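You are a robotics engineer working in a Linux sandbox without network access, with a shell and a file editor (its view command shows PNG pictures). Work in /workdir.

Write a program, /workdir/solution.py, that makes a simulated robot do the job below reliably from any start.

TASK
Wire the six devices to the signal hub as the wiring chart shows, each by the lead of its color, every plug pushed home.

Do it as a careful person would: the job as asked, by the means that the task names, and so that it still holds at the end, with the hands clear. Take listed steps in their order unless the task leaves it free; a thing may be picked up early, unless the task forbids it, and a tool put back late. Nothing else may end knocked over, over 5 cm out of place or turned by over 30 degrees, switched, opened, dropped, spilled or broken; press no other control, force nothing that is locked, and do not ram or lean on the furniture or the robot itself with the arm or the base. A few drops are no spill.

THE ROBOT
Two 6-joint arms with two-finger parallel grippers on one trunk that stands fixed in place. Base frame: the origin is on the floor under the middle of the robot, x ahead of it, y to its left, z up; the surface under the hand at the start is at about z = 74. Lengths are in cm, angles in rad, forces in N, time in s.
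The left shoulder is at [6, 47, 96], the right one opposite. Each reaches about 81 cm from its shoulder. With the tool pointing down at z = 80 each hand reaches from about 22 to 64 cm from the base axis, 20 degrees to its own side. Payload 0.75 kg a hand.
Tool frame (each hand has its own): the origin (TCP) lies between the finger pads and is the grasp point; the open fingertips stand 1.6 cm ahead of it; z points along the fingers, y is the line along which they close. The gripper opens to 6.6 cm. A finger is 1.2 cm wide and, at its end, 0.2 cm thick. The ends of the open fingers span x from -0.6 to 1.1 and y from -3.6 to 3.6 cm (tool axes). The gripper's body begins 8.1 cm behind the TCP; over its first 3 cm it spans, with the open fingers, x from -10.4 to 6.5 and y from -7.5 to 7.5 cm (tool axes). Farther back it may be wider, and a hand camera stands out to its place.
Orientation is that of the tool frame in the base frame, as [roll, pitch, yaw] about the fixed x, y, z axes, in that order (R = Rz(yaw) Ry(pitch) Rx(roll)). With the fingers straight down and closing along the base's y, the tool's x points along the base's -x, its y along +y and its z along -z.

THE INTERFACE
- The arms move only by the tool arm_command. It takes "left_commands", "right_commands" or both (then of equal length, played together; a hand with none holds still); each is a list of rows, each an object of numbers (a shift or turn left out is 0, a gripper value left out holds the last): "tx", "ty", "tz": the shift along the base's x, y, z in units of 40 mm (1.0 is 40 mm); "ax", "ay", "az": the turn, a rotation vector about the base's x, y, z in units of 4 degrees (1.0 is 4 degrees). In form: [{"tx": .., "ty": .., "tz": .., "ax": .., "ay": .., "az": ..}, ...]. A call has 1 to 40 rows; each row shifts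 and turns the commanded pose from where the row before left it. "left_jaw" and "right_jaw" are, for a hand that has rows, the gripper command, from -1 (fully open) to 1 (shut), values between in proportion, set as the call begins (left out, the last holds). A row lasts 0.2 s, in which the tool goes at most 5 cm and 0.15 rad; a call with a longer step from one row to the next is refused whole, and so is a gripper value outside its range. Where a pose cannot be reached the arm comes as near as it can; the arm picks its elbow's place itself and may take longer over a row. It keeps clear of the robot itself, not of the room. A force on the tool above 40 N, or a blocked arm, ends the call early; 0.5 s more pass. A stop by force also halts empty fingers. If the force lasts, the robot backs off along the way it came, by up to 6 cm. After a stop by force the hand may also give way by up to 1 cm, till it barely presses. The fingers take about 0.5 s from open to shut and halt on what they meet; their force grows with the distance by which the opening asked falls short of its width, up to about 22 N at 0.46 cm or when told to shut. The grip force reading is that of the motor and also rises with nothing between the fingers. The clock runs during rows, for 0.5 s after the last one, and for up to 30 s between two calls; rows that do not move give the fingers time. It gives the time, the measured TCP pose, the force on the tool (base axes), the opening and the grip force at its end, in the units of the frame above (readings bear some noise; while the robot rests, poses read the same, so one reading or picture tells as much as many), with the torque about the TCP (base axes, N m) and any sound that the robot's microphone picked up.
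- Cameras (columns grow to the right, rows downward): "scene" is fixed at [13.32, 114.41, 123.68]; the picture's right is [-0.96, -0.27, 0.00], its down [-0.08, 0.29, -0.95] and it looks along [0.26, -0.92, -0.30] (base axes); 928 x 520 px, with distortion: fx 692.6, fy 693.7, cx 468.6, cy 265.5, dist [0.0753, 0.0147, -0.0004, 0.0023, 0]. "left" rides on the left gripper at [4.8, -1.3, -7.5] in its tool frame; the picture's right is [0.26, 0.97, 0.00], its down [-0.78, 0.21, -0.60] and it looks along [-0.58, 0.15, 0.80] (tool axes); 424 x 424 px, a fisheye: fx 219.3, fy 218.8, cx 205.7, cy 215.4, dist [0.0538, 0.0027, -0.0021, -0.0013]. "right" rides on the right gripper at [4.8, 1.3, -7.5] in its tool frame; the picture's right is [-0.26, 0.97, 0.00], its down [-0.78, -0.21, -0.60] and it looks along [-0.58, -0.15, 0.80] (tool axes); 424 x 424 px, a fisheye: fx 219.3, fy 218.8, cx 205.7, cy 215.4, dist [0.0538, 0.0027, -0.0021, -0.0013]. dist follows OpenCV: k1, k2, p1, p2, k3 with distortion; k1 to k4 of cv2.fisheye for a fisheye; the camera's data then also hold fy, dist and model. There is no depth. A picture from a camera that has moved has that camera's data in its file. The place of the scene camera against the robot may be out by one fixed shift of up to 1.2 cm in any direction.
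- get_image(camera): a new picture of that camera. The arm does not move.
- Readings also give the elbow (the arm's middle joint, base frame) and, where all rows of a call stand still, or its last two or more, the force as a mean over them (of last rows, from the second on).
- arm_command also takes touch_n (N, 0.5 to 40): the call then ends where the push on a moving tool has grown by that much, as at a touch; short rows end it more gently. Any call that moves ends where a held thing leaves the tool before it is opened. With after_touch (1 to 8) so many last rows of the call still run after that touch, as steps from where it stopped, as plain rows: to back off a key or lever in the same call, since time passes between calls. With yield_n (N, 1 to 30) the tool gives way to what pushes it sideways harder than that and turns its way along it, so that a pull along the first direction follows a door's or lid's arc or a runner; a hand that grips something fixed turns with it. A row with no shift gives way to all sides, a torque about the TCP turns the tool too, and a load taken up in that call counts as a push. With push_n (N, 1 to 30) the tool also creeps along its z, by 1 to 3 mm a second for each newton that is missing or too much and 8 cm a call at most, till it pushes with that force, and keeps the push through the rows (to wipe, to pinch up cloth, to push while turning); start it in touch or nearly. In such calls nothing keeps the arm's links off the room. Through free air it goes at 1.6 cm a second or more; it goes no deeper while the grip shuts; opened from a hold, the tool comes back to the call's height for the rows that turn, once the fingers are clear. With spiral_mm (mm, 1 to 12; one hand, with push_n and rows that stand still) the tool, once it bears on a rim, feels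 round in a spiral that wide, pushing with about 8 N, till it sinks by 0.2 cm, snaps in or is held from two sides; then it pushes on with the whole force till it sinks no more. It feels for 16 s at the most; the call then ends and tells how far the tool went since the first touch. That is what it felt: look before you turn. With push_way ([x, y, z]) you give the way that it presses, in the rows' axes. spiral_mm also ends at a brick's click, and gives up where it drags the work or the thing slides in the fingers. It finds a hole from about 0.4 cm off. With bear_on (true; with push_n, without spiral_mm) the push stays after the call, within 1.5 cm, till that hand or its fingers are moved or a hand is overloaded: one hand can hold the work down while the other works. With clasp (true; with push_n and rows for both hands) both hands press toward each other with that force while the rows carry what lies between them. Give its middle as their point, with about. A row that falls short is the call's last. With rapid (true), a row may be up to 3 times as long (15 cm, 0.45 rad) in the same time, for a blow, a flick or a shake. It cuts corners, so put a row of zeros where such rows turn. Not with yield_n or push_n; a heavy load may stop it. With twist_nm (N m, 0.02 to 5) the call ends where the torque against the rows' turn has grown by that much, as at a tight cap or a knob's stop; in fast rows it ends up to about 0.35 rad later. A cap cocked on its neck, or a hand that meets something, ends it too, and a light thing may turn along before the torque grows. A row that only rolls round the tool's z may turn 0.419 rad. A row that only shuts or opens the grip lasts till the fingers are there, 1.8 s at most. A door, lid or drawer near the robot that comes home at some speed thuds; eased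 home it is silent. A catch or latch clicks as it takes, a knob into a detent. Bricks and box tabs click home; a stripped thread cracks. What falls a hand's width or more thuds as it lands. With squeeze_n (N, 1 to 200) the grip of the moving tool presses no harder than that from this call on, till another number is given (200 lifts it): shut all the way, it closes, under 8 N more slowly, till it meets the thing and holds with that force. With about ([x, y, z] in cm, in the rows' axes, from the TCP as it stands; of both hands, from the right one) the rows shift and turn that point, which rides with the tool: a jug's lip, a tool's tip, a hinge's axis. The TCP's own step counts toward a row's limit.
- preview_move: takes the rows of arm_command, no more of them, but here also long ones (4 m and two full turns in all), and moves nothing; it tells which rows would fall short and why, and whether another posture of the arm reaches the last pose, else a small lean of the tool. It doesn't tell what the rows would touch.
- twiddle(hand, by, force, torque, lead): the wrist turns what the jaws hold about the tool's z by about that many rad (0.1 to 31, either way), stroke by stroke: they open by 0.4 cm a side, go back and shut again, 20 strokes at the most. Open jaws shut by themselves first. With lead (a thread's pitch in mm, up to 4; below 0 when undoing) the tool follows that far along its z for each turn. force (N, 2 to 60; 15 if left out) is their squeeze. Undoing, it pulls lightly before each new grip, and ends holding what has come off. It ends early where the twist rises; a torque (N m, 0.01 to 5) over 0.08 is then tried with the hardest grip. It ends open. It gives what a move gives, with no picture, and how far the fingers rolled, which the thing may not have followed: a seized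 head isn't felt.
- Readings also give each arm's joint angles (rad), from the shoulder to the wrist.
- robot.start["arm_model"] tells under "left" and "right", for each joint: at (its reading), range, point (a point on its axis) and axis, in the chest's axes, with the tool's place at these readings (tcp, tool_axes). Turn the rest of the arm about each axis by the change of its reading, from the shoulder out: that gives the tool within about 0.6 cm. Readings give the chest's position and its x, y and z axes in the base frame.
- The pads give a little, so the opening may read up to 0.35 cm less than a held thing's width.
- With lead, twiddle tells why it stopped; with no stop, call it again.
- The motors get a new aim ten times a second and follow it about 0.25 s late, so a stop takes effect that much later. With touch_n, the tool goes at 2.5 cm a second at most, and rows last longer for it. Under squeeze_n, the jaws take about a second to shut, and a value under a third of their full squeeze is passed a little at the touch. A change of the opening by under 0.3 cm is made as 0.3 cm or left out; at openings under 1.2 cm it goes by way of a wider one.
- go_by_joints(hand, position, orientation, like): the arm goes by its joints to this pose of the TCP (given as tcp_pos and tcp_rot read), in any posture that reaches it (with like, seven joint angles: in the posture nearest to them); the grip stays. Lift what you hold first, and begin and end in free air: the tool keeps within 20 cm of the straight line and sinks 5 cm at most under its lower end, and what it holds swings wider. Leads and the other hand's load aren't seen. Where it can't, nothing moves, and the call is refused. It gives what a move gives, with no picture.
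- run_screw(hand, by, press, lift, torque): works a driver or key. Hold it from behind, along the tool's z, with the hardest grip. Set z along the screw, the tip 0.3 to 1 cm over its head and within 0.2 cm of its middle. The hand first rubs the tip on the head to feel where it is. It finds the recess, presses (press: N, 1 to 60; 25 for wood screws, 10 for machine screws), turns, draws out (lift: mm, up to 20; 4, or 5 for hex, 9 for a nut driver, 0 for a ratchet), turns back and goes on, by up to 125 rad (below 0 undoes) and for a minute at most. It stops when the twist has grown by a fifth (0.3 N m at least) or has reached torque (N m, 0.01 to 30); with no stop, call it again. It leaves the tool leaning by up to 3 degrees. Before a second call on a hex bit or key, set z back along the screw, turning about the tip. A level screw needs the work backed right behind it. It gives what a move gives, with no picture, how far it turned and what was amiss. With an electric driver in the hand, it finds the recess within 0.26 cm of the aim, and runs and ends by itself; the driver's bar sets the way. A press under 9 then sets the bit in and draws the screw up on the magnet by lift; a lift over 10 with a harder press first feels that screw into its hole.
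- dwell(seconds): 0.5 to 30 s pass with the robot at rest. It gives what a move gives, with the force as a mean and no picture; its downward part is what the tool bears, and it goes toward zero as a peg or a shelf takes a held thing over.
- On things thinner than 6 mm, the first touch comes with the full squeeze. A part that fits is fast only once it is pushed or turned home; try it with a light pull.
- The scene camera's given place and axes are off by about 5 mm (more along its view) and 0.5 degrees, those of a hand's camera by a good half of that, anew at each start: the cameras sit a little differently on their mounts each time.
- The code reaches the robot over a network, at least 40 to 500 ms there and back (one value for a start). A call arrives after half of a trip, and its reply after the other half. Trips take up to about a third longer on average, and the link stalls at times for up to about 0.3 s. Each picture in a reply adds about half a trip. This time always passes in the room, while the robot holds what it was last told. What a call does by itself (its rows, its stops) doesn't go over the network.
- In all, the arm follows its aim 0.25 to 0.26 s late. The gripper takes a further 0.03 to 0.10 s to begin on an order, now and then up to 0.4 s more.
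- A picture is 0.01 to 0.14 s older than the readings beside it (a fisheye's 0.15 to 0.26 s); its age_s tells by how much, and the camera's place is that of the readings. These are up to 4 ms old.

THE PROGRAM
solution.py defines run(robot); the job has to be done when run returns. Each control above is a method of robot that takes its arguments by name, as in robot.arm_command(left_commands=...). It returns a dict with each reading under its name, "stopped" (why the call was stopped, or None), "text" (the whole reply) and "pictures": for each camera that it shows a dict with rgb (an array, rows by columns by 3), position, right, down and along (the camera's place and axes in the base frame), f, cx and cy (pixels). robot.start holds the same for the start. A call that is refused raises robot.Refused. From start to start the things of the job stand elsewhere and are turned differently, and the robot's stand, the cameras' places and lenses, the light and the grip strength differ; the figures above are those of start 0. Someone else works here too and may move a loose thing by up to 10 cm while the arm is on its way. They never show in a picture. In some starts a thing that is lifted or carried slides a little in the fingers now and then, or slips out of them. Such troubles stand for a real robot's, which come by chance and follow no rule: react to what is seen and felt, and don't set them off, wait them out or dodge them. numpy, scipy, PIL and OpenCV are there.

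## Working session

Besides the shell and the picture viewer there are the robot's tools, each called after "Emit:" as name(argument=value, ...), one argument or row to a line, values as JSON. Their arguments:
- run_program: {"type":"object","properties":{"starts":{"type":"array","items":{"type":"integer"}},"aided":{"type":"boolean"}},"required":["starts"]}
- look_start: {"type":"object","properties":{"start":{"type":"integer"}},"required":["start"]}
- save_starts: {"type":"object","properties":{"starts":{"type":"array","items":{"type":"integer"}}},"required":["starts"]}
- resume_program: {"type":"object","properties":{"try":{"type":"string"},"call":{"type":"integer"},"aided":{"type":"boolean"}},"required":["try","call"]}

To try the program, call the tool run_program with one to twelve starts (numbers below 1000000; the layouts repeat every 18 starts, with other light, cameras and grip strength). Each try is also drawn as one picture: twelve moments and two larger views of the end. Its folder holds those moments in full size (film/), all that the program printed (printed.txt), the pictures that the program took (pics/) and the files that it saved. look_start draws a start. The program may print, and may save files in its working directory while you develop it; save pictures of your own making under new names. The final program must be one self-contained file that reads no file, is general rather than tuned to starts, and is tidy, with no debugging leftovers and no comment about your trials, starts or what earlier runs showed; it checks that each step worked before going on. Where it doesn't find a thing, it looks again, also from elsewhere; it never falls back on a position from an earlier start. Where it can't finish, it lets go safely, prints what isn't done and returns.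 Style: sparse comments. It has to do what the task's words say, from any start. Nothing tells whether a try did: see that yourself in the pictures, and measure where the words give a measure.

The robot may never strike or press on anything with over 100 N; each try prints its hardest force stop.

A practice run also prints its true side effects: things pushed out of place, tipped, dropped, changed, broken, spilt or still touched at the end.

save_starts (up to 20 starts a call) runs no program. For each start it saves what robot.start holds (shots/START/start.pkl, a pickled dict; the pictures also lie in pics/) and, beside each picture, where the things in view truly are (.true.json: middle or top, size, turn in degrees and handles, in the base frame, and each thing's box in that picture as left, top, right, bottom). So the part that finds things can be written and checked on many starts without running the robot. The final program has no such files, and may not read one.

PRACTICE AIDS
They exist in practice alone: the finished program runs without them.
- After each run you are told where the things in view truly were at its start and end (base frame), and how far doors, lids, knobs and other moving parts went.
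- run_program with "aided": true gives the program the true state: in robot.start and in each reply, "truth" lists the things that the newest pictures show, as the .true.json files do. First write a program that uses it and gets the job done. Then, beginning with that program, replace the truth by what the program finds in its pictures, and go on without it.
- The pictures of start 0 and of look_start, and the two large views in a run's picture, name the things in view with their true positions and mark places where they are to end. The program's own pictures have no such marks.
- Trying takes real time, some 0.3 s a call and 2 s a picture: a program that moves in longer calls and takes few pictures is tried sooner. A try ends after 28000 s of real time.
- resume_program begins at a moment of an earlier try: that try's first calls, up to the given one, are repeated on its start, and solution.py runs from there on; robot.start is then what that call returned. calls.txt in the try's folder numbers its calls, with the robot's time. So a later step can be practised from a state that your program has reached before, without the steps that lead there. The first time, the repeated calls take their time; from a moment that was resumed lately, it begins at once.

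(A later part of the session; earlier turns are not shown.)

```bash
cd /workdir && cat plugs.py
```

```text
from core import *
from scipy import ndimage

# Plug frame: origin in the middle of the body, x toward the pin.
BODY = np.array([1.575, 0.735, 0.735])
ROUNDING = 0.24
SLEEVE = [1.2, 0.5, 0.27]
PIN = 1.0
EDGE_SHRINK = 0.22
COLOURS = {'red': (1, -0.5, -0.5), 'yellow': (0.5, 0.5, -1), 'green': (-0.5, 1, -0.5), 'blue': (-0.5, -0.5, 1),
           'white': (1 / 3, 1 / 3, 1 / 3), 'black': (-1 / 3, -1 / 3, -1 / 3)}


def crosses_box(eye, points, half):
    way = points - eye
    with np.errstate(divide='ignore', invalid='ignore'):
        a, b = (-half - eye) / way, (half - eye) / way
    return np.minimum(a, b).max(1) < np.maximum(a, b).min(1)


def plug_outline(eye, step=0.17):
    """Points on a plug's outline as seen from eye, with their outward normals, all in the plug frame."""
    core = BODY - ROUNDING
    points, normals = [], []
    for a in range(3):
        b, c = (a + 1) % 3, (a + 2) % 3
        for sb, sc in itertools.product((-1, 1), repeat=2):
            if (sb * eye[b] > core[b]) == (sc * eye[c] > core[c]):
                continue
            corner = np.zeros(3)
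            corner[b], corner[c] = sb * core[b], sc * core[c]
            normal = np.cross(np.eye(3)[a], corner - eye)
            normal *= np.sign(normal @ corner) / np.linalg.norm(normal)
            length = 2 * core[a] * np.linalg.norm((corner - eye)[[b, c]]) / np.linalg.norm(corner - eye)
            for t in np.linspace(-0.92, 0.92, int(length / step) + 2) * core[a]:
                points.append(corner + ROUNDING * normal + t * np.eye(3)[a])
                normals.append(normal)
    points, normals = np.array(points), np.array(normals)
    length, wide, narrow = SLEEVE
    t = np.linspace(0, 3.0, 16)
    spine = np.c_[-BODY[0] - t, 0 * t, 0 * t] - eye
    way = (points - eye) / np.linalg.norm(points - eye, axis=1, keepdims=True)
    gap = np.linalg.norm(np.cross(way[:, None], spine[None]), axis=2) - np.interp(t, [0, length], [wide, narrow])
    clear = gap.min(1) > 0.08
    points, normals = list(points[clear]), list(normals[clear])
    slope = (wide - narrow) / length
    across = np.hypot(eye[1], eye[2])
    opening = (wide + slope * (eye[0] + BODY[0])) / across
    if abs(opening) < 0.95:
        for side in (-1, 1):
            angle = np.arctan2(eye[2], eye[1]) + side * np.arccos(opening)
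            out = np.array([0, np.cos(angle), np.sin(angle)])
            for t in np.linspace(0.1, length - 0.1, 6):
                point = np.array([-BODY[0] - t, 0, 0]) + (wide - slope * t) * out
                if not crosses_box(eye, point[None], BODY)[0]:
                    points.append(point)
                    normals.append((out - [slope, 0, 0]) / np.hypot(1, slope))
    return np.array(points), np.array(normals)


def behind_pad(view, points):
    eye, points = view.mount[0], (points - view.tcp) @ view.axes
    pad = np.sign(eye[1]) * BODY[1]
    x, _, z = (eye + (points - eye) * ((pad - eye[1]) / (points[:, 1] - eye[1] + 1e-6))[:, None]).T
    return (np.abs(x - 0.25 + 0.09 * (1.6 - z)) < 0.65 + 0.25 * (1.6 - z)) & (z < 1.75) & (z > -7)


def fit_plug(view, colour, centre, axes, prior, reaches=(4, 2.5, 1.5, 1.5), held=False):
    """Fits the outline; prior gives the spreads of shift and turn along the plug's own axes."""
    image = 40 * np.log(view.rgb + 10) if held and colour in ('black', 'white') else view.rgb @ np.float32(COLOURS[colour])
    x = np.zeros(6)

    def posed(v):
        return centre + axes @ v[:3], axes @ rotvec(v[3:])

    for reach in reaches:
        p, r = posed(x)
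        points, normals = plug_outline(r.T @ (view.eye - p))
        edges, way, height = find_edges(view, image, p + points @ r.T, normals @ r.T, reach)
        if held:
            glossy = (normals @ r.T @ view.axes)[:, 1] * np.sign(view.mount[0][1]) > 0.7
            seen = ~behind_pad(view, p + points @ r.T) & ~(glossy & (points[:, 0] > -BODY[0]))
        else:
            seen = view.clear(view.project(p + points @ r.T))
        weight = np.clip((height - 4) / 10, 0, 1) * seen

        def misses(v):
            p, r = posed(v)
            return ((view.project(p + points @ r.T) - edges) * way).sum(1) - EDGE_SHRINK

        x, cov = solve(lambda v: weight * misses(v) / (0.2 * reach), prior, x, rounds=4, scale=1.5)
    good = (np.abs(misses(x)) < 0.7) & (weight > 0.3)
    return dict(centre=posed(x)[0], axes=posed(x)[1], cov=cov, share=good.sum() / max(seen.sum(), (0.3 if held else 0.6) * len(seen)),
                edges=edges, good=good, points=points, miss=misses(x), way=way)


CHROMA = {'red': (0.75, -0.33, -0.43), 'yellow': (0.62, 0.42, -1.04), 'green': (-0.36, 0.42, -0.06),
          'blue': (-0.44, -0.04, 0.48)}
MAP_PER_CM = 5
MAP = np.stack(np.meshgrid(np.arange(-34, 5, 1 / MAP_PER_CM), np.arange(-56, 56, 1 / MAP_PER_CM), [TABLE + 0.8],
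                           indexing='ij'), -1)[:, :, 0]
BARE = (MAP[..., 0] < -0.5) | (np.abs(MAP[..., 1]) > 36.5)
LYING = TABLE + BODY[2]
FLAT, ANY_LIE = [0.4, 0.4, 0.08, 0.02, 0.03, 0.15], [0.4, 0.4, 0.4, 0.25, 0.2, 0.15]


def heading(axes):
    return np.arctan2(axes[1, 0], axes[0, 0])


def on_map(layer, points):
    cells = (np.asarray(points)[..., :2] - MAP[0, 0, :2]) * MAP_PER_CM
    return ndimage.map_coordinates(layer, np.moveaxis(cells, -1, 0), order=1, mode='nearest')


def colour_maps(view):
    """How much each spot of the table looks like each lead's colour, judged against the bare table round it."""
    pixels = view.project(MAP)
    seen = BARE & view.clear(pixels) & (np.linalg.norm(MAP - view.eye, axis=-1) < 2.6 * (view.eye[2] - TABLE) + 4)
    image = np.log(np.maximum(view.sample(pixels, view.rgb), 0) + 8)
    view.table = np.median(image[seen], 0) if seen.any() else np.zeros(3)
    image = image - view.table
    light = image.mean(2)
    chroma = image - light[..., None]
    grey = np.clip(2 - np.linalg.norm(chroma, axis=2) / 0.14, 0, 1)
    weight = (seen * (grey > 0.9)).astype(np.float32)
    for spread in (0.6, 0.25, 0.1):
        ground = (cv2.GaussianBlur(light * weight, (0, 0), 1.8 * MAP_PER_CM)
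                  / (cv2.GaussianBlur(weight, (0, 0), 1.8 * MAP_PER_CM) + 1e-4))
        weight = (seen * (grey > 0.9) / (1 + ((light - ground) / spread) ** 4)).astype(np.float32)
    maps = {'white': np.clip((light - ground) / 0.15, 0, 1) * grey, 'black': np.clip((ground - light) / 0.6, 0, 1) * grey}
    for colour, way in CHROMA.items():
        share = chroma @ np.float32(way) / np.dot(way, way)
        cosine = share * np.linalg.norm(way) / (np.linalg.norm(chroma, axis=2) + 1e-6)
        maps[colour] = np.clip(share / 0.55, 0, 1) * np.clip((cosine - 0.78) / 0.1, 0, 1)
    return {c: (m * seen).astype(np.float32) for c, m in maps.items()}, seen


def seek_plug(view, colour, layer, spot):
    """The best lying pose near a spot, by the strength of the outline and the cord behind it."""
    image = cv2.GaussianBlur(view.rgb @ np.float32(COLOURS[colour]), (0, 0), 0.8)
    shifts = np.array([[a, b, 0] for a in np.arange(-1.2, 1.3, 0.2) for b in np.arange(-0.6, 0.7, 0.15)])
    tail = np.array([[[a, b, 0] for a in (2.6, 3.1, 3.6, 4.1)] for b in (-0.3, 0, 0.3)])
    best = []
    for yaw in np.arange(-180, 180, 10) * DEG:
        axes = level_frame(yaw)
        points, normals = plug_outline(axes.T @ (view.eye - spot), 0.33)
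        points = spot + (points[None] + shifts[:, None]) @ axes.T
        inner, outer = (view.sample(view.project(points + s * normals @ axes.T), image, cv2.INTER_LINEAR)
                        for s in (-0.17, 0.17))
        score = np.tanh((inner - outer) / 15).mean(1)
        centre = spot + axes @ shifts[score.argmax()]
        behind, ahead = (on_map(layer, centre + s * tail @ axes.T).max(0).mean() for s in (-1, 1))
        best.append((score.max() + 0.2 * (behind - ahead), score.max(), yaw, centre))
    return max(best, key=lambda b: b[0])[1:]


def find_plugs(view, colours=COLOURS, near=None, radius=4.0):
    """Plugs lying on the table in this view, the clearest first."""
    view.maps, view.seen = colour_maps(view)
    disc = cv2.getStructuringElement(cv2.MORPH_ELLIPSE, (7, 7)).astype(np.float32)
    middle = np.array([[a, b, 0] for a in np.linspace(-1.1, 1.1, 5) for b in (-0.3, 0, 0.3)])
    found = []
    for colour in colours:
        layer = view.maps[colour]
        solid = cv2.filter2D(layer, -1, disc / disc.sum())
        if near is not None:
            solid *= np.linalg.norm((MAP - near)[..., :2], axis=-1) < radius
        peaks = cv2.GaussianBlur(solid, (0, 0), 3) * (solid > 0.62)
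        for _ in range(8):
            if peaks.max() <= 0:
                break
            spot = np.r_[MAP.reshape(-1, 3)[peaks.argmax(), :2], LYING]
            peaks[np.linalg.norm((MAP - spot)[..., :2], axis=-1) < 1.3] = 0
            score, yaw, centre = seek_plug(view, colour, layer, spot)
            if score < 0.45:
                continue
            fits = [fit_plug(view, colour, centre, level_frame(yaw), prior, (3, 2, 1.5, 1.5)) for prior in (FLAT, ANY_LIE)]
            fit = fits[int(fits[1]['share'] > fits[0]['share'] + 0.12)]
            fill = on_map(layer, fit['centre'] + middle @ fit['axes'].T).mean()
            fit.update(colour=colour, score=score, fill=fill, worth=fit['share'] * min(score, 0.9) / 0.9 * min(fill, 0.8) / 0.8,
                       range=np.linalg.norm(centre - view.eye))
            found.append(fit)
            if fit['worth'] > 0.5:
                peaks[(np.abs((MAP - fit['centre']) @ fit['axes'])[..., :2] < BODY[:2] + [1.2, 0.3]).all(-1)] = 0
    return distinct(found)


def distinct(plugs):
    kept = []
    for plug in sorted(plugs, key=lambda p: p['range'] / 200 - p['worth']):
        gaps = [np.abs((plug['centre'] - k['centre']) @ k['axes'])[:2] for k in kept]
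        if all((gap > [2.2, 1.1]).any() for gap in gaps):
            kept.append(plug)
    return kept
```

```bash
cd /workdir && cat skills.py
```

```text
from plugs import *

TILT = 44 * DEG
GRIP = np.array([0.55, 0.0, -1.3])
PICK_OPENING = 2.9
TIP = BODY[0] + PIN
CARRY_Z = 5.0
HOIST = np.array([-12.0, 0.0, 42.0])
HANG_BACK = 3.0
# Corners of the gripper in the tool frame: finger rail, motor, camera and wrist.
GRIPPER = np.array([[x, y, z] for xs, half, zs in (((-3, 3), 7.5, (-8.1, -11)), ((-10.4, 6.5), 2.8, (-8.1, -11)),
                                                   ((-4, 4), 4, (-16, -22)), ((-2, 1.5), 3, (-4,)))
                    for x in xs for y in (-half, 0, half) for z in zs])
BODY_POINTS = np.array([[a, b, 0] for a in np.linspace(-1, 1, 9) * BODY[0] for b in np.linspace(-1, 1, 5) * BODY[1]])


def log(*words):
    pass


def grasp_pose(centre, yaw, tilt):
    return centre - level_frame(yaw) @ GRIP, hand_frame(yaw, tilt)


def hits_panel(tcp, axes):
    x, y, z = (tcp + GRIPPER @ axes.T).T
    face = np.select([z > 19, (z > 5.5) & (np.abs(y) < 12.5), z > 7, z > 1.5], [6, 6, 0.6, -0.6], -5)
    return (x > np.where(np.abs(y) < 38, face, 6)).any() or z.min() < TABLE + 1.6


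class Hold:
    """A plug's pose in the tool frame."""

    def __init__(self, colour, centre, axes):
        self.colour, self.centre, self.axes = colour, centre, axes

    def tool_pose(self, centre, axes):
        tool = axes @ self.axes.T
        return centre - tool @ self.centre, tool

    def plug_pose(self, tcp, tool):
        return tcp + tool @ self.centre, tool @ self.axes

    def seating_pose(self, socket, depth, aside=(0, 0)):
        return self.tool_pose(SOCKETS[socket] + [depth - TIP, *aside], np.eye(3))

    def refit(self, view):
        """Looks how the plug sits between the fingers; False where it is not found there."""
        centre, axes = self.plug_pose(view.tcp, view.axes)

        def attempt(shift, pitch, loose):
            fit = fit_plug(view, self.colour, centre + axes @ shift, axes @ rotvec([0, pitch, 0]),
                           [0.1 * loose, 0.04, 0.2, 0.005, 0.05 * loose, 0.01], held=True)
            top_seen = (fit['axes'].T @ (view.eye - fit['centre']))[2] > BODY[2] + 0.9
            fit['worth'] = fit['share'] * top_seen - 0.15 * np.linalg.norm(fit['centre'] - centre)
            return fit

        fits = [attempt([0, 0, up], 0, 1) for up in (0, 0.2, -0.2)]
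        if max(f['worth'] for f in fits) < 0.78:
            fits += [attempt([ahead, 0, up], pitch, 2.5) for ahead, up, pitch
                     in itertools.product((-0.6, 0.6), (-0.5, -0.2, 0.1, 0.4), (-0.3, -0.15, 0, 0.12))]
        fit = max(fits, key=lambda f: f['worth'])
        view.plugs = [fit]
        if fit['worth'] > 0.55:
            self.centre, self.axes = view.axes.T @ (fit['centre'] - view.tcp), view.axes.T @ fit['axes']
        log('   hold', '%.2f' % fit['share'], len(fits), hand_frame(0, TILT) @ self.centre, log_rot(hand_frame(0, TILT) @ self.axes) / DEG)
        return fit['worth'] > 0.55


class Hand(Arm):
    """An arm's skills at the panel."""

    def __init__(self, robot, side, empty):
        super().__init__(robot, side)
        self.empty = empty
        self.hold = None

    def miss(self, tcp, axes):
        now = self.pose()
        return np.linalg.norm(now[0] - tcp) + 5 * np.linalg.norm(log_rot(now[1] @ axes.T))

    def wrist_room(self, tcp, axes):
        """How much farther the arm could stretch at a pose."""
        shoulder = rotvec(self.state[9:12]) @ (self.chain.points[1] - PANEL_GUESS + self.state[6:9])
        return 58.6 - np.linalg.norm(tcp - WRIST_TO_TCP * axes[:, 2] - shoulder, axis=-1)

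    def can_reach(self, poses, room=0.0, ease=0.2):
        return all(self.wrist_room(*pose) > room and not hits_panel(*pose) for pose in poses) and self.ease(poses) > ease

    def go(self, tcp, axes, within=1.5, **options):
        tcp = np.asarray(tcp, float)
        for _ in range(2):
            reply = self.move(tcp, axes, **options)
            log('   go', self.side, tcp, 'miss %.2f' % self.miss(tcp, axes), self.q[3:], self.force.round(), reply['stopped'] or '', self.heard)
            if reply['stopped']:
                raise Failed(reply['stopped'])
            if self.miss(tcp, axes) < within:
                break
        if self.miss(tcp, axes) > max(3, 2 * within):
            raise Failed('the hand did not arrive')

    def way_is_clear(self, poses):
        joints = [self.q] + [self.joints_for(*pose) for pose in poses]
        return all(q is not None for q in joints) and not any(
            hits_panel(*self.pose(q)) for q0, q1 in zip(joints, joints[1:]) for q in self.way(q0, q1, np.linspace(0.1, 0.9, 9)))

    def travel(self, tcp, axes, within=1.5, **options):
        """Goes up, across and down to a pose, as far back from the devices as the wrist's swing needs."""
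        here, tool = self.pose()
        tcp, q = np.asarray(tcp, float), self.joints_for(tcp, axes)
        if q is not None and (np.linalg.norm((tcp - here)[:2]) > 4 or np.abs(q - self.q).max() > 0.6):
            for back, height in ((-6, CARRY_Z), (-11, CARRY_Z + 2), (-17, CARRY_Z + 5)):
                route = [(np.array([min(p[0], back), p[1], max(p[2], height)]), r) for p, r in ((here, tool), (tcp, axes))]
                if self.way_is_clear(route):
                    break
            if np.linalg.norm(route[0][0] - here) > 2:
                self.go(*route[0], 3)
            if np.linalg.norm(route[1][0] - tcp) > 2.5:
                self.go(*route[1], 3, speed=4.5, **options)
        self.go(tcp, axes, within, speed=4, **options)

    def view(self):
        view = self.see(self.empty)
        log('   see', view.fix['sockets'], view.fix['holes'], view.fix['sound'], view.fix['nudge'] * [1, 1, 1, 57, 57, 57], '%.1f' % view.fix['surprise'], view)
        return view

    def find_panel(self):
        for place in ([-13, 10, 11], [-17, 6, 12], [-17, 16, 9], [-10, 4, 13], [-20, 10, 8]):
            self.go(np.multiply(place, [1, self.sign, 1]), hand_frame(0, 45 * DEG), speed=4.5)
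            view = self.look()
            nudge = first_fix(view)
            if nudge is not None:
                self.learn(view, nudge, np.diag([0.2] * 3 + [0.01] * 3) ** 2)
                if self.see(self.empty, view).fix['sound']:
                    log('panel', self.state[:6] / DEG, self.state[6:12], view)
                    return
        raise Failed('the hub was not found')

    def rest(self, aside=23):
        pose = np.array([-17, aside * self.sign, 17]), hand_frame(0, 14 * DEG)
        if self.miss(*pose) > 3:
            self.travel(*pose, opening=6.6)

    def spot(self, plug):
        view = self.view()
        fits = [dict(plug, **fit_plug(view, plug['colour'], plug['centre'], plug['axes'], ANY_LIE))]
        fits += find_plugs(view, [plug['colour']], plug['centre'], 3)
        fit = max(fits, key=lambda f: f['share'] - 0.08 * np.linalg.norm(f['centre'] - plug['centre'])
                  + 0.05 * (abs(f['centre'][2] - LYING) < 0.15))
        view.plugs = [fit]
        log('   spot', fit['centre'], log_rot(level_frame(-heading(fit['axes'])) @ fit['axes']) / DEG, round(heading(fit['axes']) / DEG), [round(p['share'], 2) for p in fits])
        if fit['share'] < 0.55:
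            raise Failed('the plug is not where it was')
        return fit

    def pick(self, plug, tilt, skew, others):
        """Grips a plug from above and lifts it; the fingers keep clear of the other plugs."""
        def grasp():
            centre = np.r_[plug['centre'][:2], max(plug['centre'][2], LYING)]
            lean = np.clip(tilt + np.arcsin(plug['axes'][2, 0]), tilt - 10 * DEG, 48 * DEG)
            for turn, upright in itertools.product((0, 5, -5, 10, -10), (0, 5)):
                pose = grasp_pose(centre, heading(plug['axes']) + skew + turn * DEG, lean - upright * DEG)
                if abs(skew + turn * DEG) < 24 * DEG and self.can_reach([pose, self.pose()][:1 + near], -0.8, 0.08):
                    return pose
            raise Failed('the plug is out of reach')

        near = False
        tcp, axes = grasp()
        self.travel(tcp + [0, 0, 6], axes, opening=PICK_OPENING + 1.5 * abs(skew))
        plug, near = self.spot(plug), True
        flat = level_frame(heading(plug['axes']))
        around = np.vstack([[[0, 9, 0], [0, -9, 0]]] + [(p['centre'] + BODY_POINTS @ p['axes'].T - plug['centre']) @ flat for p in others])
        around = around[np.abs(around[:, 0]) < 1.3, 1]
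        left, right = (np.clip((np.abs(around[around * s > 0]).min() - BODY[1]) / 2 - 0.15, 0.15, 0.7) for s in (1, -1))
        aside = flat[:, 1] * (left - right) / 2
        tcp, axes = grasp()
        self.travel(tcp + aside + [0, 0, 2.5], axes, opening=2 * BODY[1] + left + right + 1.5 * abs(skew))
        plug = self.spot(plug)
        tcp, axes = grasp()
        self.go(tcp + aside, axes, 0.3, speed=1)
        self.command([{}] * 3, opening=0)
        here, tool = self.pose()
        log('   shut', self.opening, here - tcp, left, right)
        if not 1.1 < self.opening < 2.4:
            raise Failed('the grip missed')
        square = level_frame(heading(tool @ np.diag([-1, 1, -1])), -np.arcsin(plug['axes'][2, 0]))
        pitch = log_rot(hand_frame(0, 0) @ tool.T @ square)[1]
        self.hold = Hold(plug['colour'], tool.T @ (plug['centre'] - here) * [1, 0, 1], hand_frame(0, 0).T @ rotvec([0, pitch, 0]))
        self.go([min(here[0], -5), here[1], CARRY_Z], tool, 3)
        return self.hold.refit(self.view()) and self.opening < 1.65

    def let_go(self, opening=2.6):
        self.command([{}] * 2, opening=max(opening, self.opening + 0.6))
        self.hold = None
        here, tool = self.pose()
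        self.go(here + [0, 0, 4] - 1.0 * level_frame(heading(tool @ np.diag([-1, 1, -1])))[:, 0], tool, 3)

    def aloft(self, y):
        """A pose from which a lead hangs clear of the table over y, or None."""
        for tilt, yaw in ((48, 0), (60, 0), (70, 20), (80, 35)):
            yaw *= -self.sign * DEG
            pose = HOIST + [0, y, 0] + HANG_BACK * level_frame(yaw)[:, 0], hand_frame(yaw, tilt * DEG)
            if self.can_reach([pose], 0.3, 0.3):
                return pose

    def hoist(self, start, landing):
        """Lifts the whole lead off the table, so that it drags nothing along, and sets its far plug down."""
        for y in (start, landing):
            pose = next(filter(None, (self.aloft(y + shift * self.sign) for shift in range(0, 90, 2))))
            self.travel(*pose, within=3)
            if not self.holding():
                raise Failed('the plug has slipped out')
        self.go(pose[0] - [0, 0, 12], pose[1], 3, speed=2)

    def lay_pose(self, spot, yaw):
        tcp, axes = self.hold.tool_pose(np.array([*spot, LYING + 0.1]), level_frame(yaw))
        return np.r_[tcp[:2], max(tcp[2], TABLE + 1.95)], axes

    def can_lay(self, spot, yaw):
        tcp, axes = self.lay_pose(spot, yaw)
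        return self.can_reach([(tcp, axes), (tcp + [0, 0, 6], axes)], 0, 0.12)

    def lay(self, spot, yaw):
        tcp, axes = self.lay_pose(spot, yaw)
        self.travel(tcp + [0, 0, 2], axes)
        self.view()
        self.go(*self.lay_pose(spot, yaw), 2, speed=1)
        self.let_go()

    def set_down(self):
        """Lays what the hand holds on the table near by."""
        if self.holding():
            here = self.pose()[0]
            for shift, yaw in itertools.product((0, 4, -4, 8, -8), np.array([0, 20, -20, 40, -40]) * DEG):
                if self.can_lay([-12, here[1] + shift], yaw):
                    return self.lay([-12, here[1] + shift], yaw)
        self.let_go()

    def tip(self, socket):
        centre, axes = self.hold.plug_pose(*self.pose())
        return centre + TIP * axes[:, 0] - SOCKETS[socket]

    def push(self, socket, depth, force, aside=(0, 0)):
        reply = self.move(*self.hold.seating_pose(socket, depth, aside), speed=0.4, force=np.array([force, 0, 0.0]))
        log('   push', force, self.tip(socket), self.force.round(), (reply['stopped'] or '')[:60], self.heard)
        return reply['stopped']

    def holding(self):
        return self.hold is not None and self.opening > 1.0

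    def line_up(self, socket):
        """Brings the pin right before the hole."""
        for attempt in range(5):
            if attempt < 3 and not self.hold.refit(self.view()):
                raise Failed('the plug has slid in the fingers')
            if not self.can_reach([self.hold.seating_pose(socket, 1.0)], -0.5, 0.05):
                raise Failed('the socket is out of reach with this grip')
            tip = self.tip(socket)
            log('   tip', tip)
            if abs(tip[0] + 0.5) < 0.25 and np.linalg.norm(tip[1:]) < 0.14:
                return
            near = tip[0] > -2 and np.linalg.norm(tip[1:]) < 0.6
            self.go(*self.hold.seating_pose(socket, -0.5 if near else -1.3), speed=1.5)

    def press_home(self, socket):
        """Feels the pin into the hole and pushes ever harder till the plug snaps in."""
        self.heard = ''
        self.push(socket, 0.0, 0)
        self.push(socket, 0.4, 2)
        for feel, forces in ((self.tip(socket)[0] < 0.25, (8, 14)), (True, (8, 14, 20, 26))):
            if feel and 'snap' not in self.heard and self.holding():
                self.move(*self.pose(), force=np.zeros(3))
                reply = self.command([{}] * 3, push_n=8, spiral_mm=4, push_way=[1, 0, 0])
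                self.lead = np.zeros(6)
                log('   spiral', self.tip(socket), self.force.round(), reply['time'], (reply['stopped'] or '')[30:70], self.heard)
            aside = self.tip(socket)[1:]
            for force in forces:
                astray = np.linalg.norm(self.tip(socket)[1:]) > 0.55 or self.tip(socket)[0] > 1.45
                if 'snap' in self.heard or astray or not self.holding() or self.push(socket, 1.0, force, aside):
                    return 'snap' in self.heard
        return 'snap' in self.heard

    def insert(self, socket):
        self.travel(*self.hold.seating_pose(socket, -3.5))
        for _ in range(3):
            self.line_up(socket)
            snapped = self.press_home(socket)
            self.move(*self.pose(), force=np.zeros(3))
            if snapped:
                break
            self.go(self.pose()[0] - [3, 0, 0], self.pose()[1], 3, speed=1)
            if not self.holding():
                raise Failed('the plug has slipped out')
        else:
            raise Failed('the plug did not go in')
        colour = self.hold.colour
        self.empty.discard(socket)
        self.let_go(2.4)
        view = self.view()
        fit = fit_plug(view, colour, SOCKETS[socket] - [BODY[0], 0, 0], np.eye(3), [.4, .05, .05, .1, .03, .03], (5, 3, 1.5, 1.5))
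        view.plugs = [fit]
        log('   seat', fit['centre'] - SOCKETS[socket], log_rot(fit['axes']) / DEG, '%.2f' % fit['share'])
```

```bash
cd /workdir && cat job.py stub.py dbg.py rep.sh
```

```text
from skills import *

SLACK_SPAN = 26.0
MIDDLE = np.array([-6.0, 6.0])
DIRECT_GRIPS = [(44, 0), (47, 0), (41, 0), (44, 9), (44, -9), (34, 0), (44, 18), (44, -18), (28, 0)]
OTHER_GRIPS = [(44, 0), (44, 9), (44, -9), (34, 0), (44, 18), (44, -18), (34, 18), (34, -18), (22, 0), (10, 0), (0, 0),
               (10, 18), (10, -18), (-12, 0), (-25, 0)]


def overlap(a, b):
    return max(min(a[1], b[1]) - max(a[0], b[0]), 0)


def spread_heading(apart):
    """The heading that a plug springs to when it lies so far to the left of its twin."""
    return np.sign(apart) * np.clip((np.abs(apart) - 8) * 2, -10, 40) * DEG


class Lead:
    def __init__(self, colour, sockets, empty):
        self.colour, self.sockets, self.empty = colour, sorted(sockets), empty
        self.span = np.sort(SOCKET_Y[self.sockets]) + [-2, 2]
        self.plugs, self.setbacks, self.parked, self.laid = [], 0, 0, 0

    def open_sockets(self):
        return [s for s in self.sockets if s in self.empty]

    def extent(self):
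        """The stretch of the table over which the loose plugs and the cord right behind them lie."""
        ys = [p['centre'][1] - back * p['axes'][1, 0] for p in self.plugs for back in (0, 7)]
        return np.array([min(ys) - 0.5, max(ys) + 0.5])

    def twin(self, plug):
        return next((p for p in self.plugs if p is not plug), None)

    def side(self, plug):
        """+1 for the lead's left end, -1 for its right end."""
        twin, sockets = self.twin(plug), self.open_sockets()
        if twin is None:
            return 1 if min(sockets, key=lambda s: abs(SOCKET_Y[s] - plug['centre'][1])) == self.sockets[0] else -1
        across = plug['axes'][:, 1] + twin['axes'][:, 1]
        return 1 if (plug['centre'] - twin['centre']) @ across > 0 else -1

    def socket(self, side):
        return self.sockets[0 if side > 0 else 1]


class Job:
    def __init__(self, robot):
        self.empty = set(range(12))
        self.hands = [Hand(robot, side, self.empty) for side in ('left', 'right')]
        wiring = {'yellow': (0, 3), 'black': (1, 5), 'red': (2, 4), 'white': (6, 9), 'blue': (8, 10), 'green': (7, 11)}
        self.leads = [Lead(colour, sockets, self.empty) for colour, sockets in wiring.items()]
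        self.plugs, self.clutter = [], {}

    def begin(self):
        left, right = self.hands
        left.find_panel()
        left.rest()
        right.state[6:12] = left.state[6:12]
        right.find_panel()

    def survey(self):
        """Looks over the table; where plugs are missing, also from farther out and from nearer the middle."""
        views = []
        for asides in ((23, 23), (40, 40), (4, 36), (36, 4)):
            for hand, aside in sorted(zip(self.hands, asides), key=lambda pair: -pair[1]):
                hand.rest(aside)
            for hand in self.hands:
                views.append(hand.view())
                views[-1].plugs = [p for p in find_plugs(views[-1]) if p['worth'] > 0.45]
                views[-1].survey = len(views)
            found = distinct([p for view in views for p in view.plugs])
            for lead in self.leads:
                lead.plugs = [p for p in found if p['colour'] == lead.colour][:len(lead.open_sockets())]
            self.plugs = [p for lead in self.leads for p in lead.plugs]
            if len(self.plugs) == len(self.empty):
                break
        nearest = np.argmin([np.linalg.norm(MAP - v.eye, axis=-1) + 999 * ~v.seen for v in views], 0)
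        self.clutter = {c: np.choose(nearest, [v.maps[c] for v in views]) > 0.45 for c in COLOURS}
        self.unseen = ~np.any([v.seen for v in views], 0)
        log('SURVEY', len(views), ' '.join('%s(%.0f,%.0f,%d|%.1f)' % (p['colour'][:3], *p['centre'][:2], heading(p['axes']) / DEG, p['worth'])
                                           for p in sorted(self.plugs, key=lambda p: -p['centre'][1])))

    def free_room(self, lead):
        """For each spot of the table, how far it is from everything but this lead."""
        taken = np.any([m for c, m in self.clutter.items() if c != lead.colour], 0)
        taken = cv2.morphologyEx(taken.astype(np.uint8), cv2.MORPH_OPEN, np.ones((2, 2))).astype(bool)
        for other in self.plugs:
            if other['colour'] != lead.colour:
                taken |= (np.abs((MAP - other['centre']) @ other['axes'])[..., :2] < [TIP + 0.5, BODY[1] + 0.6]).all(-1)
        return ndimage.distance_transform_edt(~taken) / MAP_PER_CM

    def loose(self, but):
        return [lead for lead in self.leads if lead is not but and len(lead.open_sockets()) == 2 and lead.plugs]

    def blockers(self, lead):
        """The loose leads that this one would come to lie over."""
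        return [other for other in self.loose(lead) if overlap(other.extent(), lead.span) > 0]

    def takers(self, socket, tilt=TILT):
        return [h for h in self.hands if h.can_reach([grasp_pose(SOCKETS[socket] - [BODY[0], 0, 0], 0, tilt)], 0.5)]

    def grip_for(self, plug, hands, grips):
        """The first hand, tilt and skew with which a plug can be taken, or None."""
        for tilt, skew in np.array(grips) * DEG:
            tcp, axes = grasp_pose(plug['centre'], heading(plug['axes']) + skew, tilt)
            for hand in sorted(hands(tilt), key=lambda h: -h.wrist_room(tcp, axes)):
                if hand.can_reach([(tcp, axes), (tcp + [0, 0, 7], axes)]):
                    return hand, tilt, skew

    def direct_grip(self, plug, socket):
        return self.grip_for(plug, lambda tilt: self.takers(socket, tilt), DIRECT_GRIPS)

    def pick_cost(self, plug, room, grip):
        body = plug['centre'] + np.outer([-1, 0, 1], plug['axes'][:, 0])
        return (np.clip(2 - on_map(room, body).min(), 0, 2) + 3 * (1 - plug['worth']) + 2 * abs(grip[2])
                + 0.5 * (TILT - grip[1]) + np.random.uniform(0, 0.1))

    def stays_put(self, lead, plug, goal):
        """Whether the other plug can be left lying while this one goes to y = goal."""
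        twin = lead.twin(plug)
        if twin is None:
            return len(lead.open_sockets()) == 1
        return 3 < (goal - twin['centre'][1]) * lead.side(plug) < SLACK_SPAN

    def best_start(self, lead):
        """The cheapest plug to go on with: cost, plug, grip, and whether it can go straight to its socket."""
        room, options = self.free_room(lead), []
        for plug in lead.plugs:
            side, twin = lead.side(plug), lead.twin(plug)
            socket = lead.socket(side)
            direct = self.direct_grip(plug, socket)
            grip = direct or self.grip_for(plug, lambda tilt: self.hands, OTHER_GRIPS)
            if grip:
                cost = self.pick_cost(plug, room, grip) + np.random.uniform(0, 1.5 * lead.setbacks)
                if direct:
                    cost += 0.8 * (not self.stays_put(lead, plug, SOCKET_Y[socket]))
                else:
                    cost += 2.5 + 0.5 * (side * (SOCKET_Y[socket] - plug['centre'][1]) < 0)
                options.append((cost, plug, grip, bool(direct)))
        return min(options, key=lambda o: o[0]) if options else None

    def next_lead(self):
        """A half-plugged lead first; else the one with the fewest others in its way."""
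        options = []
        for lead in self.leads:
            start = self.best_start(lead)
            if start:
                others = self.loose(lead)
                cost = 0.2 * start[0] + 2 * lead.setbacks + 3 * (len(lead.open_sockets()) - len(lead.plugs))
                if len(lead.open_sockets()) == 1:
                    cost -= 8
                else:
                    cost += 2 * len(self.blockers(lead))
                    cost += 3 * any(o.laid > lead.laid and overlap(o.extent(), lead.extent()) for o in others)
                    if not overlap(lead.extent(), MIDDLE) and lead.extent()[0] * lead.span.mean() < 0:
                        cost += 2.5 if any(overlap(o.extent(), MIDDLE) for o in others) else -1
                options.append((cost, lead, start))
        log('   options', ' '.join('%s:%.1f' % (o[1].colour, o[0]) for o in options))
        return min(options, key=lambda o: o[0])[1:] if options else None

    def landing(self, hand, lead, side, goal):
        """Where to set down the far plug of a hoisted lead whose held plug goes to y = goal."""
        room, takers, options = self.free_room(lead), self.takers(lead.socket(-side)) or self.hands, []
        patch = np.array([[x, y] for x in np.arange(-15, -7.5, 1.0) for y in (-1, 0, 1)])
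        for gap in np.arange(7, SLACK_SPAN - 2):
            y = goal - side * gap
            pose = grasp_pose(np.array([-11, y, LYING]), -side * spread_heading(gap), TILT)
            cost = (-np.minimum(on_map(room, patch + [0, y]), 3).mean() + 0.05 * abs(gap - 11)
                    + 0.3 * max(3 - max(h.wrist_room(*pose) for h in takers), 0) + 0.3 * max(abs(y) - 27, 0)
                    + 1.5 * sum(overlap(o.extent(), [y - 3, y + 3]) > 0 for o in self.loose(lead)))
            options.append((cost + 9 * (hand.aloft(y) is None), y))
        return min(options)[1]

    def lay_spot(self, hand, lead, plug, side, hoisted):
        """A bare spot within this hand's reach, from which the plug can go on to its socket."""
        room, options = self.free_room(lead) * ~self.unseen, []
        takers = self.takers(lead.socket(side)) or self.hands
        footprint = np.array([[a, 0, 0] for a in (-2.5, -1, 0, 1, 2.2)])
        anchor = SOCKETS[lead.socket(-side), :2] - [4, 0]
        for y in np.arange(-28, 29, 1.0):
            yaw = 0 if hoisted else spread_heading(y - anchor[1])
            spots = np.array([[x, y, LYING] for x in np.arange(-18, -7, 1.0)])
            giver = hand.wrist_room(*hand.hold.tool_pose(spots, level_frame(yaw)))
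            taker = np.max([h.wrist_room(*grasp_pose(spots, yaw, TILT)) for h in takers], 0)
            clear = on_map(room, spots[:, None] + footprint @ level_frame(yaw).T).min(1)
            cost = (-1.5 * np.minimum(clear, 2.6) + 1.2 * np.maximum(3 - taker, 0) + 20 * np.maximum(0.5 - giver, 0)
                    + 0.04 * abs(y - SOCKET_Y[lead.socket(side)]) + 0.1 * np.abs(spots[:, 0] + 11)
                    + 1.5 * sum(overlap(o.extent(), [y - 2, y + 2]) > 0 for o in self.loose(lead)))
            if len(lead.open_sockets()) == 1:
                cost += np.maximum(np.linalg.norm(spots[:, :2] - anchor, axis=1) - SLACK_SPAN, 0) + 2 * ((y - anchor[1]) * side < 3)
            options.append((cost.min(), spots[cost.argmin(), :2], yaw))
        options.sort(key=lambda o: o[0])
        best = next((o for o in options if hand.can_lay(*o[1:])), options[0])
        log('   lay spot', best)
        return best[1:]

    def make_room(self, hand, *ys):
        for other in self.hands:
            need = max(y * other.sign for y in ys) + 26
            if other is not hand and other.pose()[0][1] * other.sign < need:
                other.rest(np.clip(need, 36, 48))

    def take(self, plug, grip):
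        hand = grip[0]
        self.make_room(hand, plug['centre'][1])
        return hand.pick(plug, *grip[1:], [p for p in self.plugs if p is not plug])

    def swing(self, hand, lead, plug, landing):
        start = (lead.twin(plug) or plug)['centre'][1]
        log('   hoist', round(start), '>', landing)
        self.make_room(hand, start, landing)
        hand.hoist(start, landing)

    def put_down(self, hand, lead, plug, side, anchored):
        hoisted = not anchored and len(lead.open_sockets()) == 2
        spot, yaw = self.lay_spot(hand, lead, plug, side, hoisted)
        if hoisted and not self.stays_put(lead, plug, spot[1]):
            self.swing(hand, lead, plug, self.landing(hand, lead, side, spot[1]))
        self.make_room(hand, spot[1])
        hand.lay(spot, yaw)

    def bring(self, lead, plug, grip):
        """Takes a plug to its socket; where that cannot be done in one go, lays it down in a better place."""
        hand, side, landed = grip[0], lead.side(plug), False
        socket = lead.socket(side)
        log('====', hand.side, plug['colour'], plug['centre'], socket, round(grip[1] / DEG), round(grip[2] / DEG))
        try:
            if self.take(plug, grip) and hand.can_reach([hand.hold.seating_pose(socket, 1.0)], -0.3, 0.1):
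                if not self.stays_put(lead, plug, SOCKET_Y[socket]):
                    self.swing(hand, lead, plug, self.landing(hand, lead, side, SOCKET_Y[socket]))
                landed = True
                self.make_room(hand, SOCKET_Y[socket])
                hand.insert(socket)
                return
        except Failed as reason:
            log('FAILED', reason)
            lead.setbacks += 1
        if hand.holding():
            self.put_down(hand, lead, plug, side, landed)
        else:
            hand.let_go()

    def park(self, lead, waiting):
        """Moves a lead out of the way of those that have to be plugged before it; False where it cannot."""
        room, first, options = self.free_room(lead), [waiting] + self.blockers(lead), []
        for plug, hand in itertools.product(lead.plugs, self.hands):
            grip = self.grip_for(plug, lambda tilt: [hand], OTHER_GRIPS)
            for middle in np.arange(0, 45, 1.0) * hand.sign if grip else ():
                place, cost = middle + np.array([-6, 6]), self.pick_cost(plug, room, grip) + 0.06 * abs(middle - lead.span.mean())
                for other in self.loose(lead):
                    cost += (overlap(place, other.span) + overlap(place, other.extent())) * (3 if other in first else 0.2)
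                spot = np.array([-11, middle + 4.5 * lead.side(plug)])
                cost -= min(on_map(room, spot + [[-2, 0], [0, 0], [2, 0]]).min(), 2.5)
                options.append((cost, plug, grip, spot, middle - 4.5 * lead.side(plug)))
        if not options:
            return False
        _, plug, grip, spot, landing = min(options, key=lambda o: o[0])
        log('====', grip[0].side, plug['colour'], plug['centre'], 'park', round(grip[1] / DEG), round(grip[2] / DEG))
        lead.parked += 1
        self.take(plug, grip)
        self.swing(grip[0], lead, plug, landing)
        log('   lay spot', spot)
        grip[0].lay(spot, next((yaw for yaw in np.array([10, 20, 0, 30, -10]) * DEG * grip[0].sign if grip[0].can_lay(spot, yaw)), 0))
        return True

    def step(self, number):
        self.survey()
        choice = self.next_lead()
        if choice is None:
            return False
        lead, (_, plug, grip, _) = choice
        blockers = [b for b in self.blockers(lead) if b.parked < 2] if len(lead.open_sockets()) == 2 else []
        for blocker in sorted(blockers, key=lambda b: -b.laid):
            blocker.laid = number
            if self.park(blocker, lead):
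                return True
        lead.laid = number
        self.bring(lead, plug, grip)
        return True

    def work(self):
        self.begin()
        for number in range(1, 28):
            try:
                if not self.step(number):
                    break
            except Failed as reason:
                log('FAILED2', reason)
                for hand in self.hands:
                    if hand.opening < 6:
                        hand.set_down()
        log('END', self.empty)
import sys,traceback; sys.path.insert(0,'/workdir')
import job,dbg
def run(robot):
    log,S=dbg.start(robot,job)
    try: job.Job(robot).work()
    except Exception: log(traceback.format_exc())
    dbg.finish(); robot.get_image(camera='scene')
import sys,os,pickle,numpy as np,skills,core
np.set_printoptions(precision=2,suppress=True,linewidth=200,legacy='1.25')
VIEWS=[]; COUNT=[0]; OUT=[]
def flush(keep):
    if not OUT: OUT.append(open('views.pkl','wb'))
    while len(VIEWS)>keep:
        v=VIEWS.pop(0)
        d={k:x for k,x in v.__dict__.items() if k not in ('gray','fingers','maps','seen')}; d['rgb']=v.rgb.astype(np.uint8); pickle.dump(d,OUT[0]); OUT[0].flush()
def start(robot,*mods):
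    F=open('log.txt','w')
    def log(*a):
        a=list(a)
        for i,x in enumerate(a):
            if isinstance(x,core.View):
                if not hasattr(x,'number'): x.number=COUNT[0]; COUNT[0]+=1; VIEWS.append(x); flush(2)
                a[i]='#%d'%x.number
        print(*a,file=F,flush=True)
    for m in (skills,)+mods: m.log=log
    try: S=int(os.getcwd().split('start')[-1].split('_')[0])
    except ValueError: S=-1
    return log,S
def finish(): flush(0)
class Lazy(list):
    def __getitem__(self,i):
        if isinstance(i,slice): return [self[j] for j in range(*i.indices(len(self)))]
        v=core.View.__new__(core.View); v.__dict__.update(list.__getitem__(self,i)); v.rgb=v.rgb.astype(np.float32); v.gray=v.rgb.mean(2); v.mask_fingers(); return v
    def __iter__(self): return (self[i] for i in range(len(self)))
def load(run):
    D=[]; f=open(f'/workdir/runs/{run}/views.pkl','rb')
    while True:
        try: d=pickle.load(f)
        except Exception: break
        D+=d if isinstance(d,list) else [d]
    for d in D: d.pop('maps',0)
    return Lazy(D)
#!/bin/bash
# rep.sh RUN : one line per action
for d in runs/$1_start*; do echo "--- $d"; python3 - $d <<'P'
import sys,re
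out=[]
for l in open(sys.argv[1]+'/log.txt'):
    w=l.replace('[',' ').replace(']',' ').split()
    if l.startswith('===='): out.append('%s %s(%.0f,%.0f)>%s@%s'%(w[1][0],w[2],float(w[3]),float(w[4]),w[6],w[7]+('' if w[8]=='0' else '/'+w[8])))
    elif not out: continue
    elif l.startswith('FAILED'): out[-1]+=' !!'+l.strip()[6:70]
    elif w[:1]==['hoist']: out[-1]+=' ^'+w[3]
    elif w[:1]==['spiral']: out[-1]+=' sp'+('*' if 'snap' in l else '')
    elif w[:1]==['push'] and 'snap' in l: out[-1]+=' p'+w[1]+'*'
    elif w[:1]==['seat']: out[-1]+=' seat %s/%s'%(w[1],w[-1])
    elif w[:2]==['lay','spot']: out[-1]+=' lay'+re.sub(r'\s+','',re.search(r'\[(.*?)\]',l).group(0))
    elif l.startswith(('END','Traceback')) or re.match(r'\S*(Error|Failed|Refused)',l): out.append(l.strip()[:150])
print('; '.join(out))
P
done
```

```bash
cd /workdir && cat e2.py top.py sv.py && ./rep.sh 015 && ls runs && df -h . | tail -1
```

```text
from job import *
import job
def work(robot,log):
    J=Job(robot); J.begin(); L,R=J.hands
    def truth(tag,c,hand):
        r=robot.get_image(camera='scene'); T=r['truth']; T=T['things'] if isinstance(T,dict) else T
        A=hand.pose()[0]; P=[t for t in T if t['name']==c+' plug']
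        P=[(np.array(t['centre'])-[52,-4,78.475],t['yaw'],t['tilt']) for t in P]
        log('T',tag,A.round(),[(p[0].round(1),p[1]+90,p[2]) for p in P if np.linalg.norm(p[0]-A)>3])
    lead=[l for l in J.leads if l.colour=='blue'][0]; hand=L
    for n,(side,fore,back,flat) in enumerate([(1,-9,-9,0),(1,-2,-13,1),(-1,-2,-13,1),(1,-2,-13,0),(-1,-4,-17,1),(1,-4,-4,1)]):
        J.survey(); P=sorted(lead.plugs,key=lambda p:p['centre'][1]); plug=P[-1 if side>0 else 0]
        grip=J.grip_for(plug,lambda t:[hand],OTHER_GRIPS); log('====',n,side,fore,back,flat,plug['centre'],grip[1:])
        J.take(plug,grip); land=42-5*side
        yb=(lead.twin(plug) or plug)['centre'][1]
        hand.travel(np.array([-9,yb,42]),hand_frame(0,48*DEG),3); truth('up','blue',hand)
        hand.go([fore,land,42],hand_frame(0,48*DEG),3,speed=3); truth('over','blue',hand); robot.dwell(seconds=1.5); truth('over','blue',hand)
        hand.go([fore,land,36],hand_frame(0,48*DEG),3,speed=2); truth('touch','blue',hand)
        hand.go([back,land+3*side,24],hand_frame(0,44*DEG),3,speed=2); truth('down','blue',hand)
        turn=lambda y:hand_frame((25 if y>36 else 0)*DEG,44*DEG)
        if flat:
            y=min(land+14*side,50); hand.travel(np.array([-12,y,1]),turn(y),3); truth('flat','blue',hand)
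        y=land+10*side
        hand.travel(np.array([-5,y,1.3]),turn(y),3); truth('socket','blue',hand)
        hand.lay([-11,y],next(a for a in np.array([0,10,20,30,40])*DEG if hand.can_lay([-11,y],a)));truth('laid','blue',hand)
    J.survey()
import sys,dbg,cv2,numpy as np
from skills import *
from vw import *
def topmap(vs,k=5.4,x=(-30,3),y=(-54,54),h=.5):
    X,Y=np.meshgrid(np.arange(x[1],x[0],-1/k),np.arange(y[1],y[0],-1/k),indexing='ij'); G=np.stack([X,Y,X*0+TABLE+h],-1)
    im=np.zeros(X.shape+(3,),np.float32); best=np.full(X.shape,1e9)
    for v in vs:
        uv=v.project(G); d=np.where(v.clear(uv),np.linalg.norm(G-v.eye,axis=-1),1e9); m=d<best
        im[m]=v.sample(uv,v.rgb)[m]; best=np.minimum(best,d)
    im=(255*(np.clip(im,0,255)/255)**.8).astype(np.uint8)
    tr=lambda p:(int((y[1]-p[1])*k),int((x[1]-p[0])*k))
    for v in vs:
        for p in getattr(v,'plugs',[]): cv2.line(im,tr(p['centre']),tr(p['centre']+2.5*p['axes'][:,0]),(255,0,255),1)
    return im
if __name__=='__main__':
    ims=[]
    for part in sys.argv[1].split(';'):
        run,_,sel=part.partition(':'); V=dbg.load(run); G=[]
        for i,d in enumerate(list.__iter__(V)):
            if d.get('survey',0)==1: G.append([])
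            if d.get('survey',0): G[-1].append(i)
        for n,g in enumerate(G):
            if sel and not any(int(p.split('..')[0])%len(G)<=n<=int(p.split('..')[-1])%len(G) for p in sel.split(',')): continue
            im=topmap([V[i] for i in g]); cv2.putText(im,f'{run} s{n} #{g[0]}',(3,im.shape[0]-6),0,.5,(255,0,255),1); ims.append(im)
    save(ims,3)
import dbg,sys
from plugs import *
from vw import *
def drawfit(v):
    def d(im,tr):
        for f in getattr(v,'plugs',[]):
            for p,g in zip(v.project(f['centre']+f['points']@f['axes'].T),f['good']):
                cv2.circle(im,tr(p),12,(0,255,255) if g else (255,0,255),-1,shift=4)
    return d
if __name__=='__main__':
    ims=[]; full=len(sys.argv)>2 and 'f' in sys.argv[2]
    for part in sys.argv[1].split(';'):
        run,idx=part.split(':'); V=dbg.load(run)
        for i in map(int,idx.split(',')):
            ims.append(show(V[i],f'{run[4:]} #{i}',(0,0,424,424) if full else (102,170,342,410),1 if full else 1.7,drawfit(V[i])))
    save(ims,min(len(ims),4))
--- runs/015_start0
r white(-6,3)>park@44 ^-48.5 lay[-11.-39.5]; l red(-10,14)>4@44 sp* seat -1.65/1.00; l red(-6,21)>2@44 sp* seat -1.51/1.00; l blue(-6,30)>park@44/9 ^46.5 lay[-11.37.5]; l blue(-11,37)>park@44 ^48.5 lay[-11.39.5]; l yellow(-14,-5)>0@44 ^21.5 sp* seat -1.54/0.98; l yellow(-16,23)>3@44/-9 sp* seat -1.68/1.00; r black(-8,-23)>5@44/-18 ^8.7 sp sp sp sp* seat -1.5/0.56; l black(-10,8)>1@44 sp* seat -1.68/1.00; l blue(-11,39)>10@44 lay[-11.,-3.] ^8.0; r blue(-11,-3)>10@44 ^-13.5 p14* seat -1.56/1.00; r blue(-16,-15)>8@44/18 sp* seat -1.67/1.00; r white(-11,-40)>6@44 ^-14.7 sp* seat -1.76/1.00; r white(-16,-13)>9@44 sp* seat -1.61/0.96; r green(-6,-28)>7@41 ^-18.1 sp* seat -1.62/1.00; r green(-17,-12)>11@10/-18 !! the plug is out of reach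; r green(-18,-14)>11@41 !! the plug is not where it was; r green(-18,-14)>11@44 !! the plug is not where it was; r green(-18,-14)>11@41 !! the plug is not where it was; r green(-18,-14)>11@41 !! the plug is not where it was; r green(-18,-14)>11@41 !! the plug is not where it was; r green(-18,-14)>11@41 !! the plug is not where it was; r green(-18,-14)>11@41 !! the plug is not where it was; r green(-18,-14)>11@44 !! the plug is not where it was; r green(-18,-14)>11@41 !! the plug is not where it was; r green(-18,-14)>11@44 !! the plug is not where it was; r green(-18,-14)>11@41 !! the plug is not where it was; END {11}
--- runs/015_start14
r white(-8,3)>park@44 ^-39.5 lay[-11.-48.5]; l red(-11,16)>4@44 sp* seat -1.65/0.98; l red(-10,24)>2@44 sp p8* seat -1.59/1.00; l blue(-13,38)>park@44 ^36.5 lay[-11.45.5]; l yellow(-8,-9)>3@44 ^20.5 sp* seat -1.64/0.96; l yellow(-15,20)>0@44/-9 sp !! the plug has slid in the fingers lay[-11.,28.]; l yellow(-7,33)>0@44 p8* seat -1.58/0.98; r black(-12,-22)>5@44/-9 ^9.7 sp* seat -1.57/0.27; l black(-15,4)>1@10 lay[-11.,24.]; l black(-11,23)>1@44 sp* seat -1.46/0.89; l blue(-14,36)>10@34/18 lay[-11.,-1.] ^9.0; r green(-10,-28)>7@34 ^-16.1 sp sp* seat -1.61/1.00; r green(-17,-14)>11@44 p14* seat -1.51/0.98; r blue(-11,-1)>10@44 ^-17.5 p14* seat -1.64/0.98; r blue(-18,-17)>8@44 sp* seat -1.65/0.98; r white(-11,-49)>9@41 ^-1.5 !! the socket is out of reach with this grip lay[-10.,-17.]; r white(-10,-17)>9@44 sp p8* seat -1.63/0.98; r white(-14,-3)>6@44 sp sp sp !! the plug did not go in lay[-14.,0.]; r white(-14,0)>6@44/-9 sp* seat -1.81/0.98; END set()
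--- runs/015_start3
l white(-7,7)>park@44 ^39.5 lay[-11.48.5]; l red(-7,24)>2@44 ^5.5 sp* seat -1.51/1.00; l red(-14,9)>4@44 sp p14* seat -1.65/0.98; r black(-8,-14)>5@44 ^11.7 sp sp* seat -1.48/0.52; l black(-11,8)>1@44 sp* seat -1.52/1.00; l blue(-4,30)>park@44 ^4.5 lay[-11.-4.5]; r yellow(-6,-18)>park@44 ^-39.5 lay[-11.-48.5]; r blue(-11,-4)>10@44 ^-13.5 p8* seat -1.56/1.00; r blue(-16,-10)>8@44 !! the plug is not where it was; r blue(-16,-10)>8@44 !! the plug is out of reach; r blue(-16,-10)>8@44 !! the plug is not where it was; r blue(-15,-10)>8@44 !! the plug is not where it was; r yellow(-11,-49)>3@34 lay[-11.,10.] ^27.0; r green(-4,-32)>7@44/9 ^-19.1 sp* seat -1.67/1.00; r green(-17,-24)>11@44 p8* seat -1.51/1.00; l yellow(-17,5)>3@41 ^26.5 sp* seat -1.62/0.98; l yellow(-13,10)>0@10 !! the plug is not where it was; l yellow(-13,10)>0@10 !! the socket is out of reach with this grip lay[-11.,28.]; l yellow(-11,26)>0@44/18 sp* seat -1.54/1.00; l white(-16,40)>9@10 lay[-14.,1.] ^8.0; r white(-13,1)>9@44 !! the plug is not where it was; r blue(-13,-8)>8@41 sp* seat -1.67/1.00; r white(-13,1)>9@44 !! the plug is not where it was; r white(-13,18)>6@44 ^-16.7 sp* seat -1.86/1.00; r white(-17,-17)>9@44 lay[-11.,-18.]; r white(-11,-17)>9@44 lay[-8.,-15.]; r white(-8,-15)>9@44 lay[-10.,-19.]; END {9}
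--- runs/015_start7
l white(-12,3)>park@44 ^39.5 lay[-11.48.5]; l red(-7,16)>4@44 sp* seat -1.65/1.00; l red(-7,24)>2@44 sp* seat -1.55/1.00; l blue(-15,29)>park@44 ^48.5 lay[-11.39.5]; l yellow(-4,-2)>0@44/-9 ^21.5 p8* seat -1.55/1.00; l yellow(-15,20)>3@44/18 sp* seat -1.78/1.00; r black(-12,-24)>5@44 ^8.7 sp* seat -1.46/0.62; l black(-11,7)>1@44 sp sp* seat -1.55/0.81; l blue(-11,40)>10@44 lay[-11.,-3.] ^6.0; r blue(-11,-3)>10@44 ^-13.5 p8* seat -1.53/1.00; r blue(-14,9)>8@44 !! the plug is not where it was; r blue(-14,9)>8@44 !! the plug is not where it was; r blue(-14,9)>8@44 !! the plug is not where it was; r blue(-14,9)>8@44 !! the plug is not where it was; l white(-11,36)>9@34/18 lay[-17.,2.] ^9.0; r green(-3,-34)>7@44 ^-12.1 sp* seat -1.59/0.98; r green(-19,-18)>11@44 p14* seat -1.48/1.00; r white(-17,2)>9@44 ^-3.5 !! the socket is out of reach with this grip lay[-9.,-16.]; r blue(-13,9)>8@44 sp* seat -1.72/0.98; r white(-9,-16)>9@44 sp* seat -1.51/0.91; r white(-11,-4)>6@44 sp* seat -1.68/0.98; END set()
002_start1
003_start0
004_start0
004_start1
005_start0
005_start15
005_start2
005_start4
005_start5
005_start9
006_start2
006_start4
007_start0
007_start2
007_start4
007_start5
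008_start0
008_start2
008_start4
009_start0
009_start2
009_start4
009_start5
010_start0
010_start13
010_start14
010_start7
011_start0
012_start0
012_start14
012_start3
012_start7
013_start0
013_start14
013_start3
013_start7
014_start0
014_start14
015_start0
015_start14
015_start3
015_start7
016_start0
/dev/vda        252G  4.8G   77G   6% /
```

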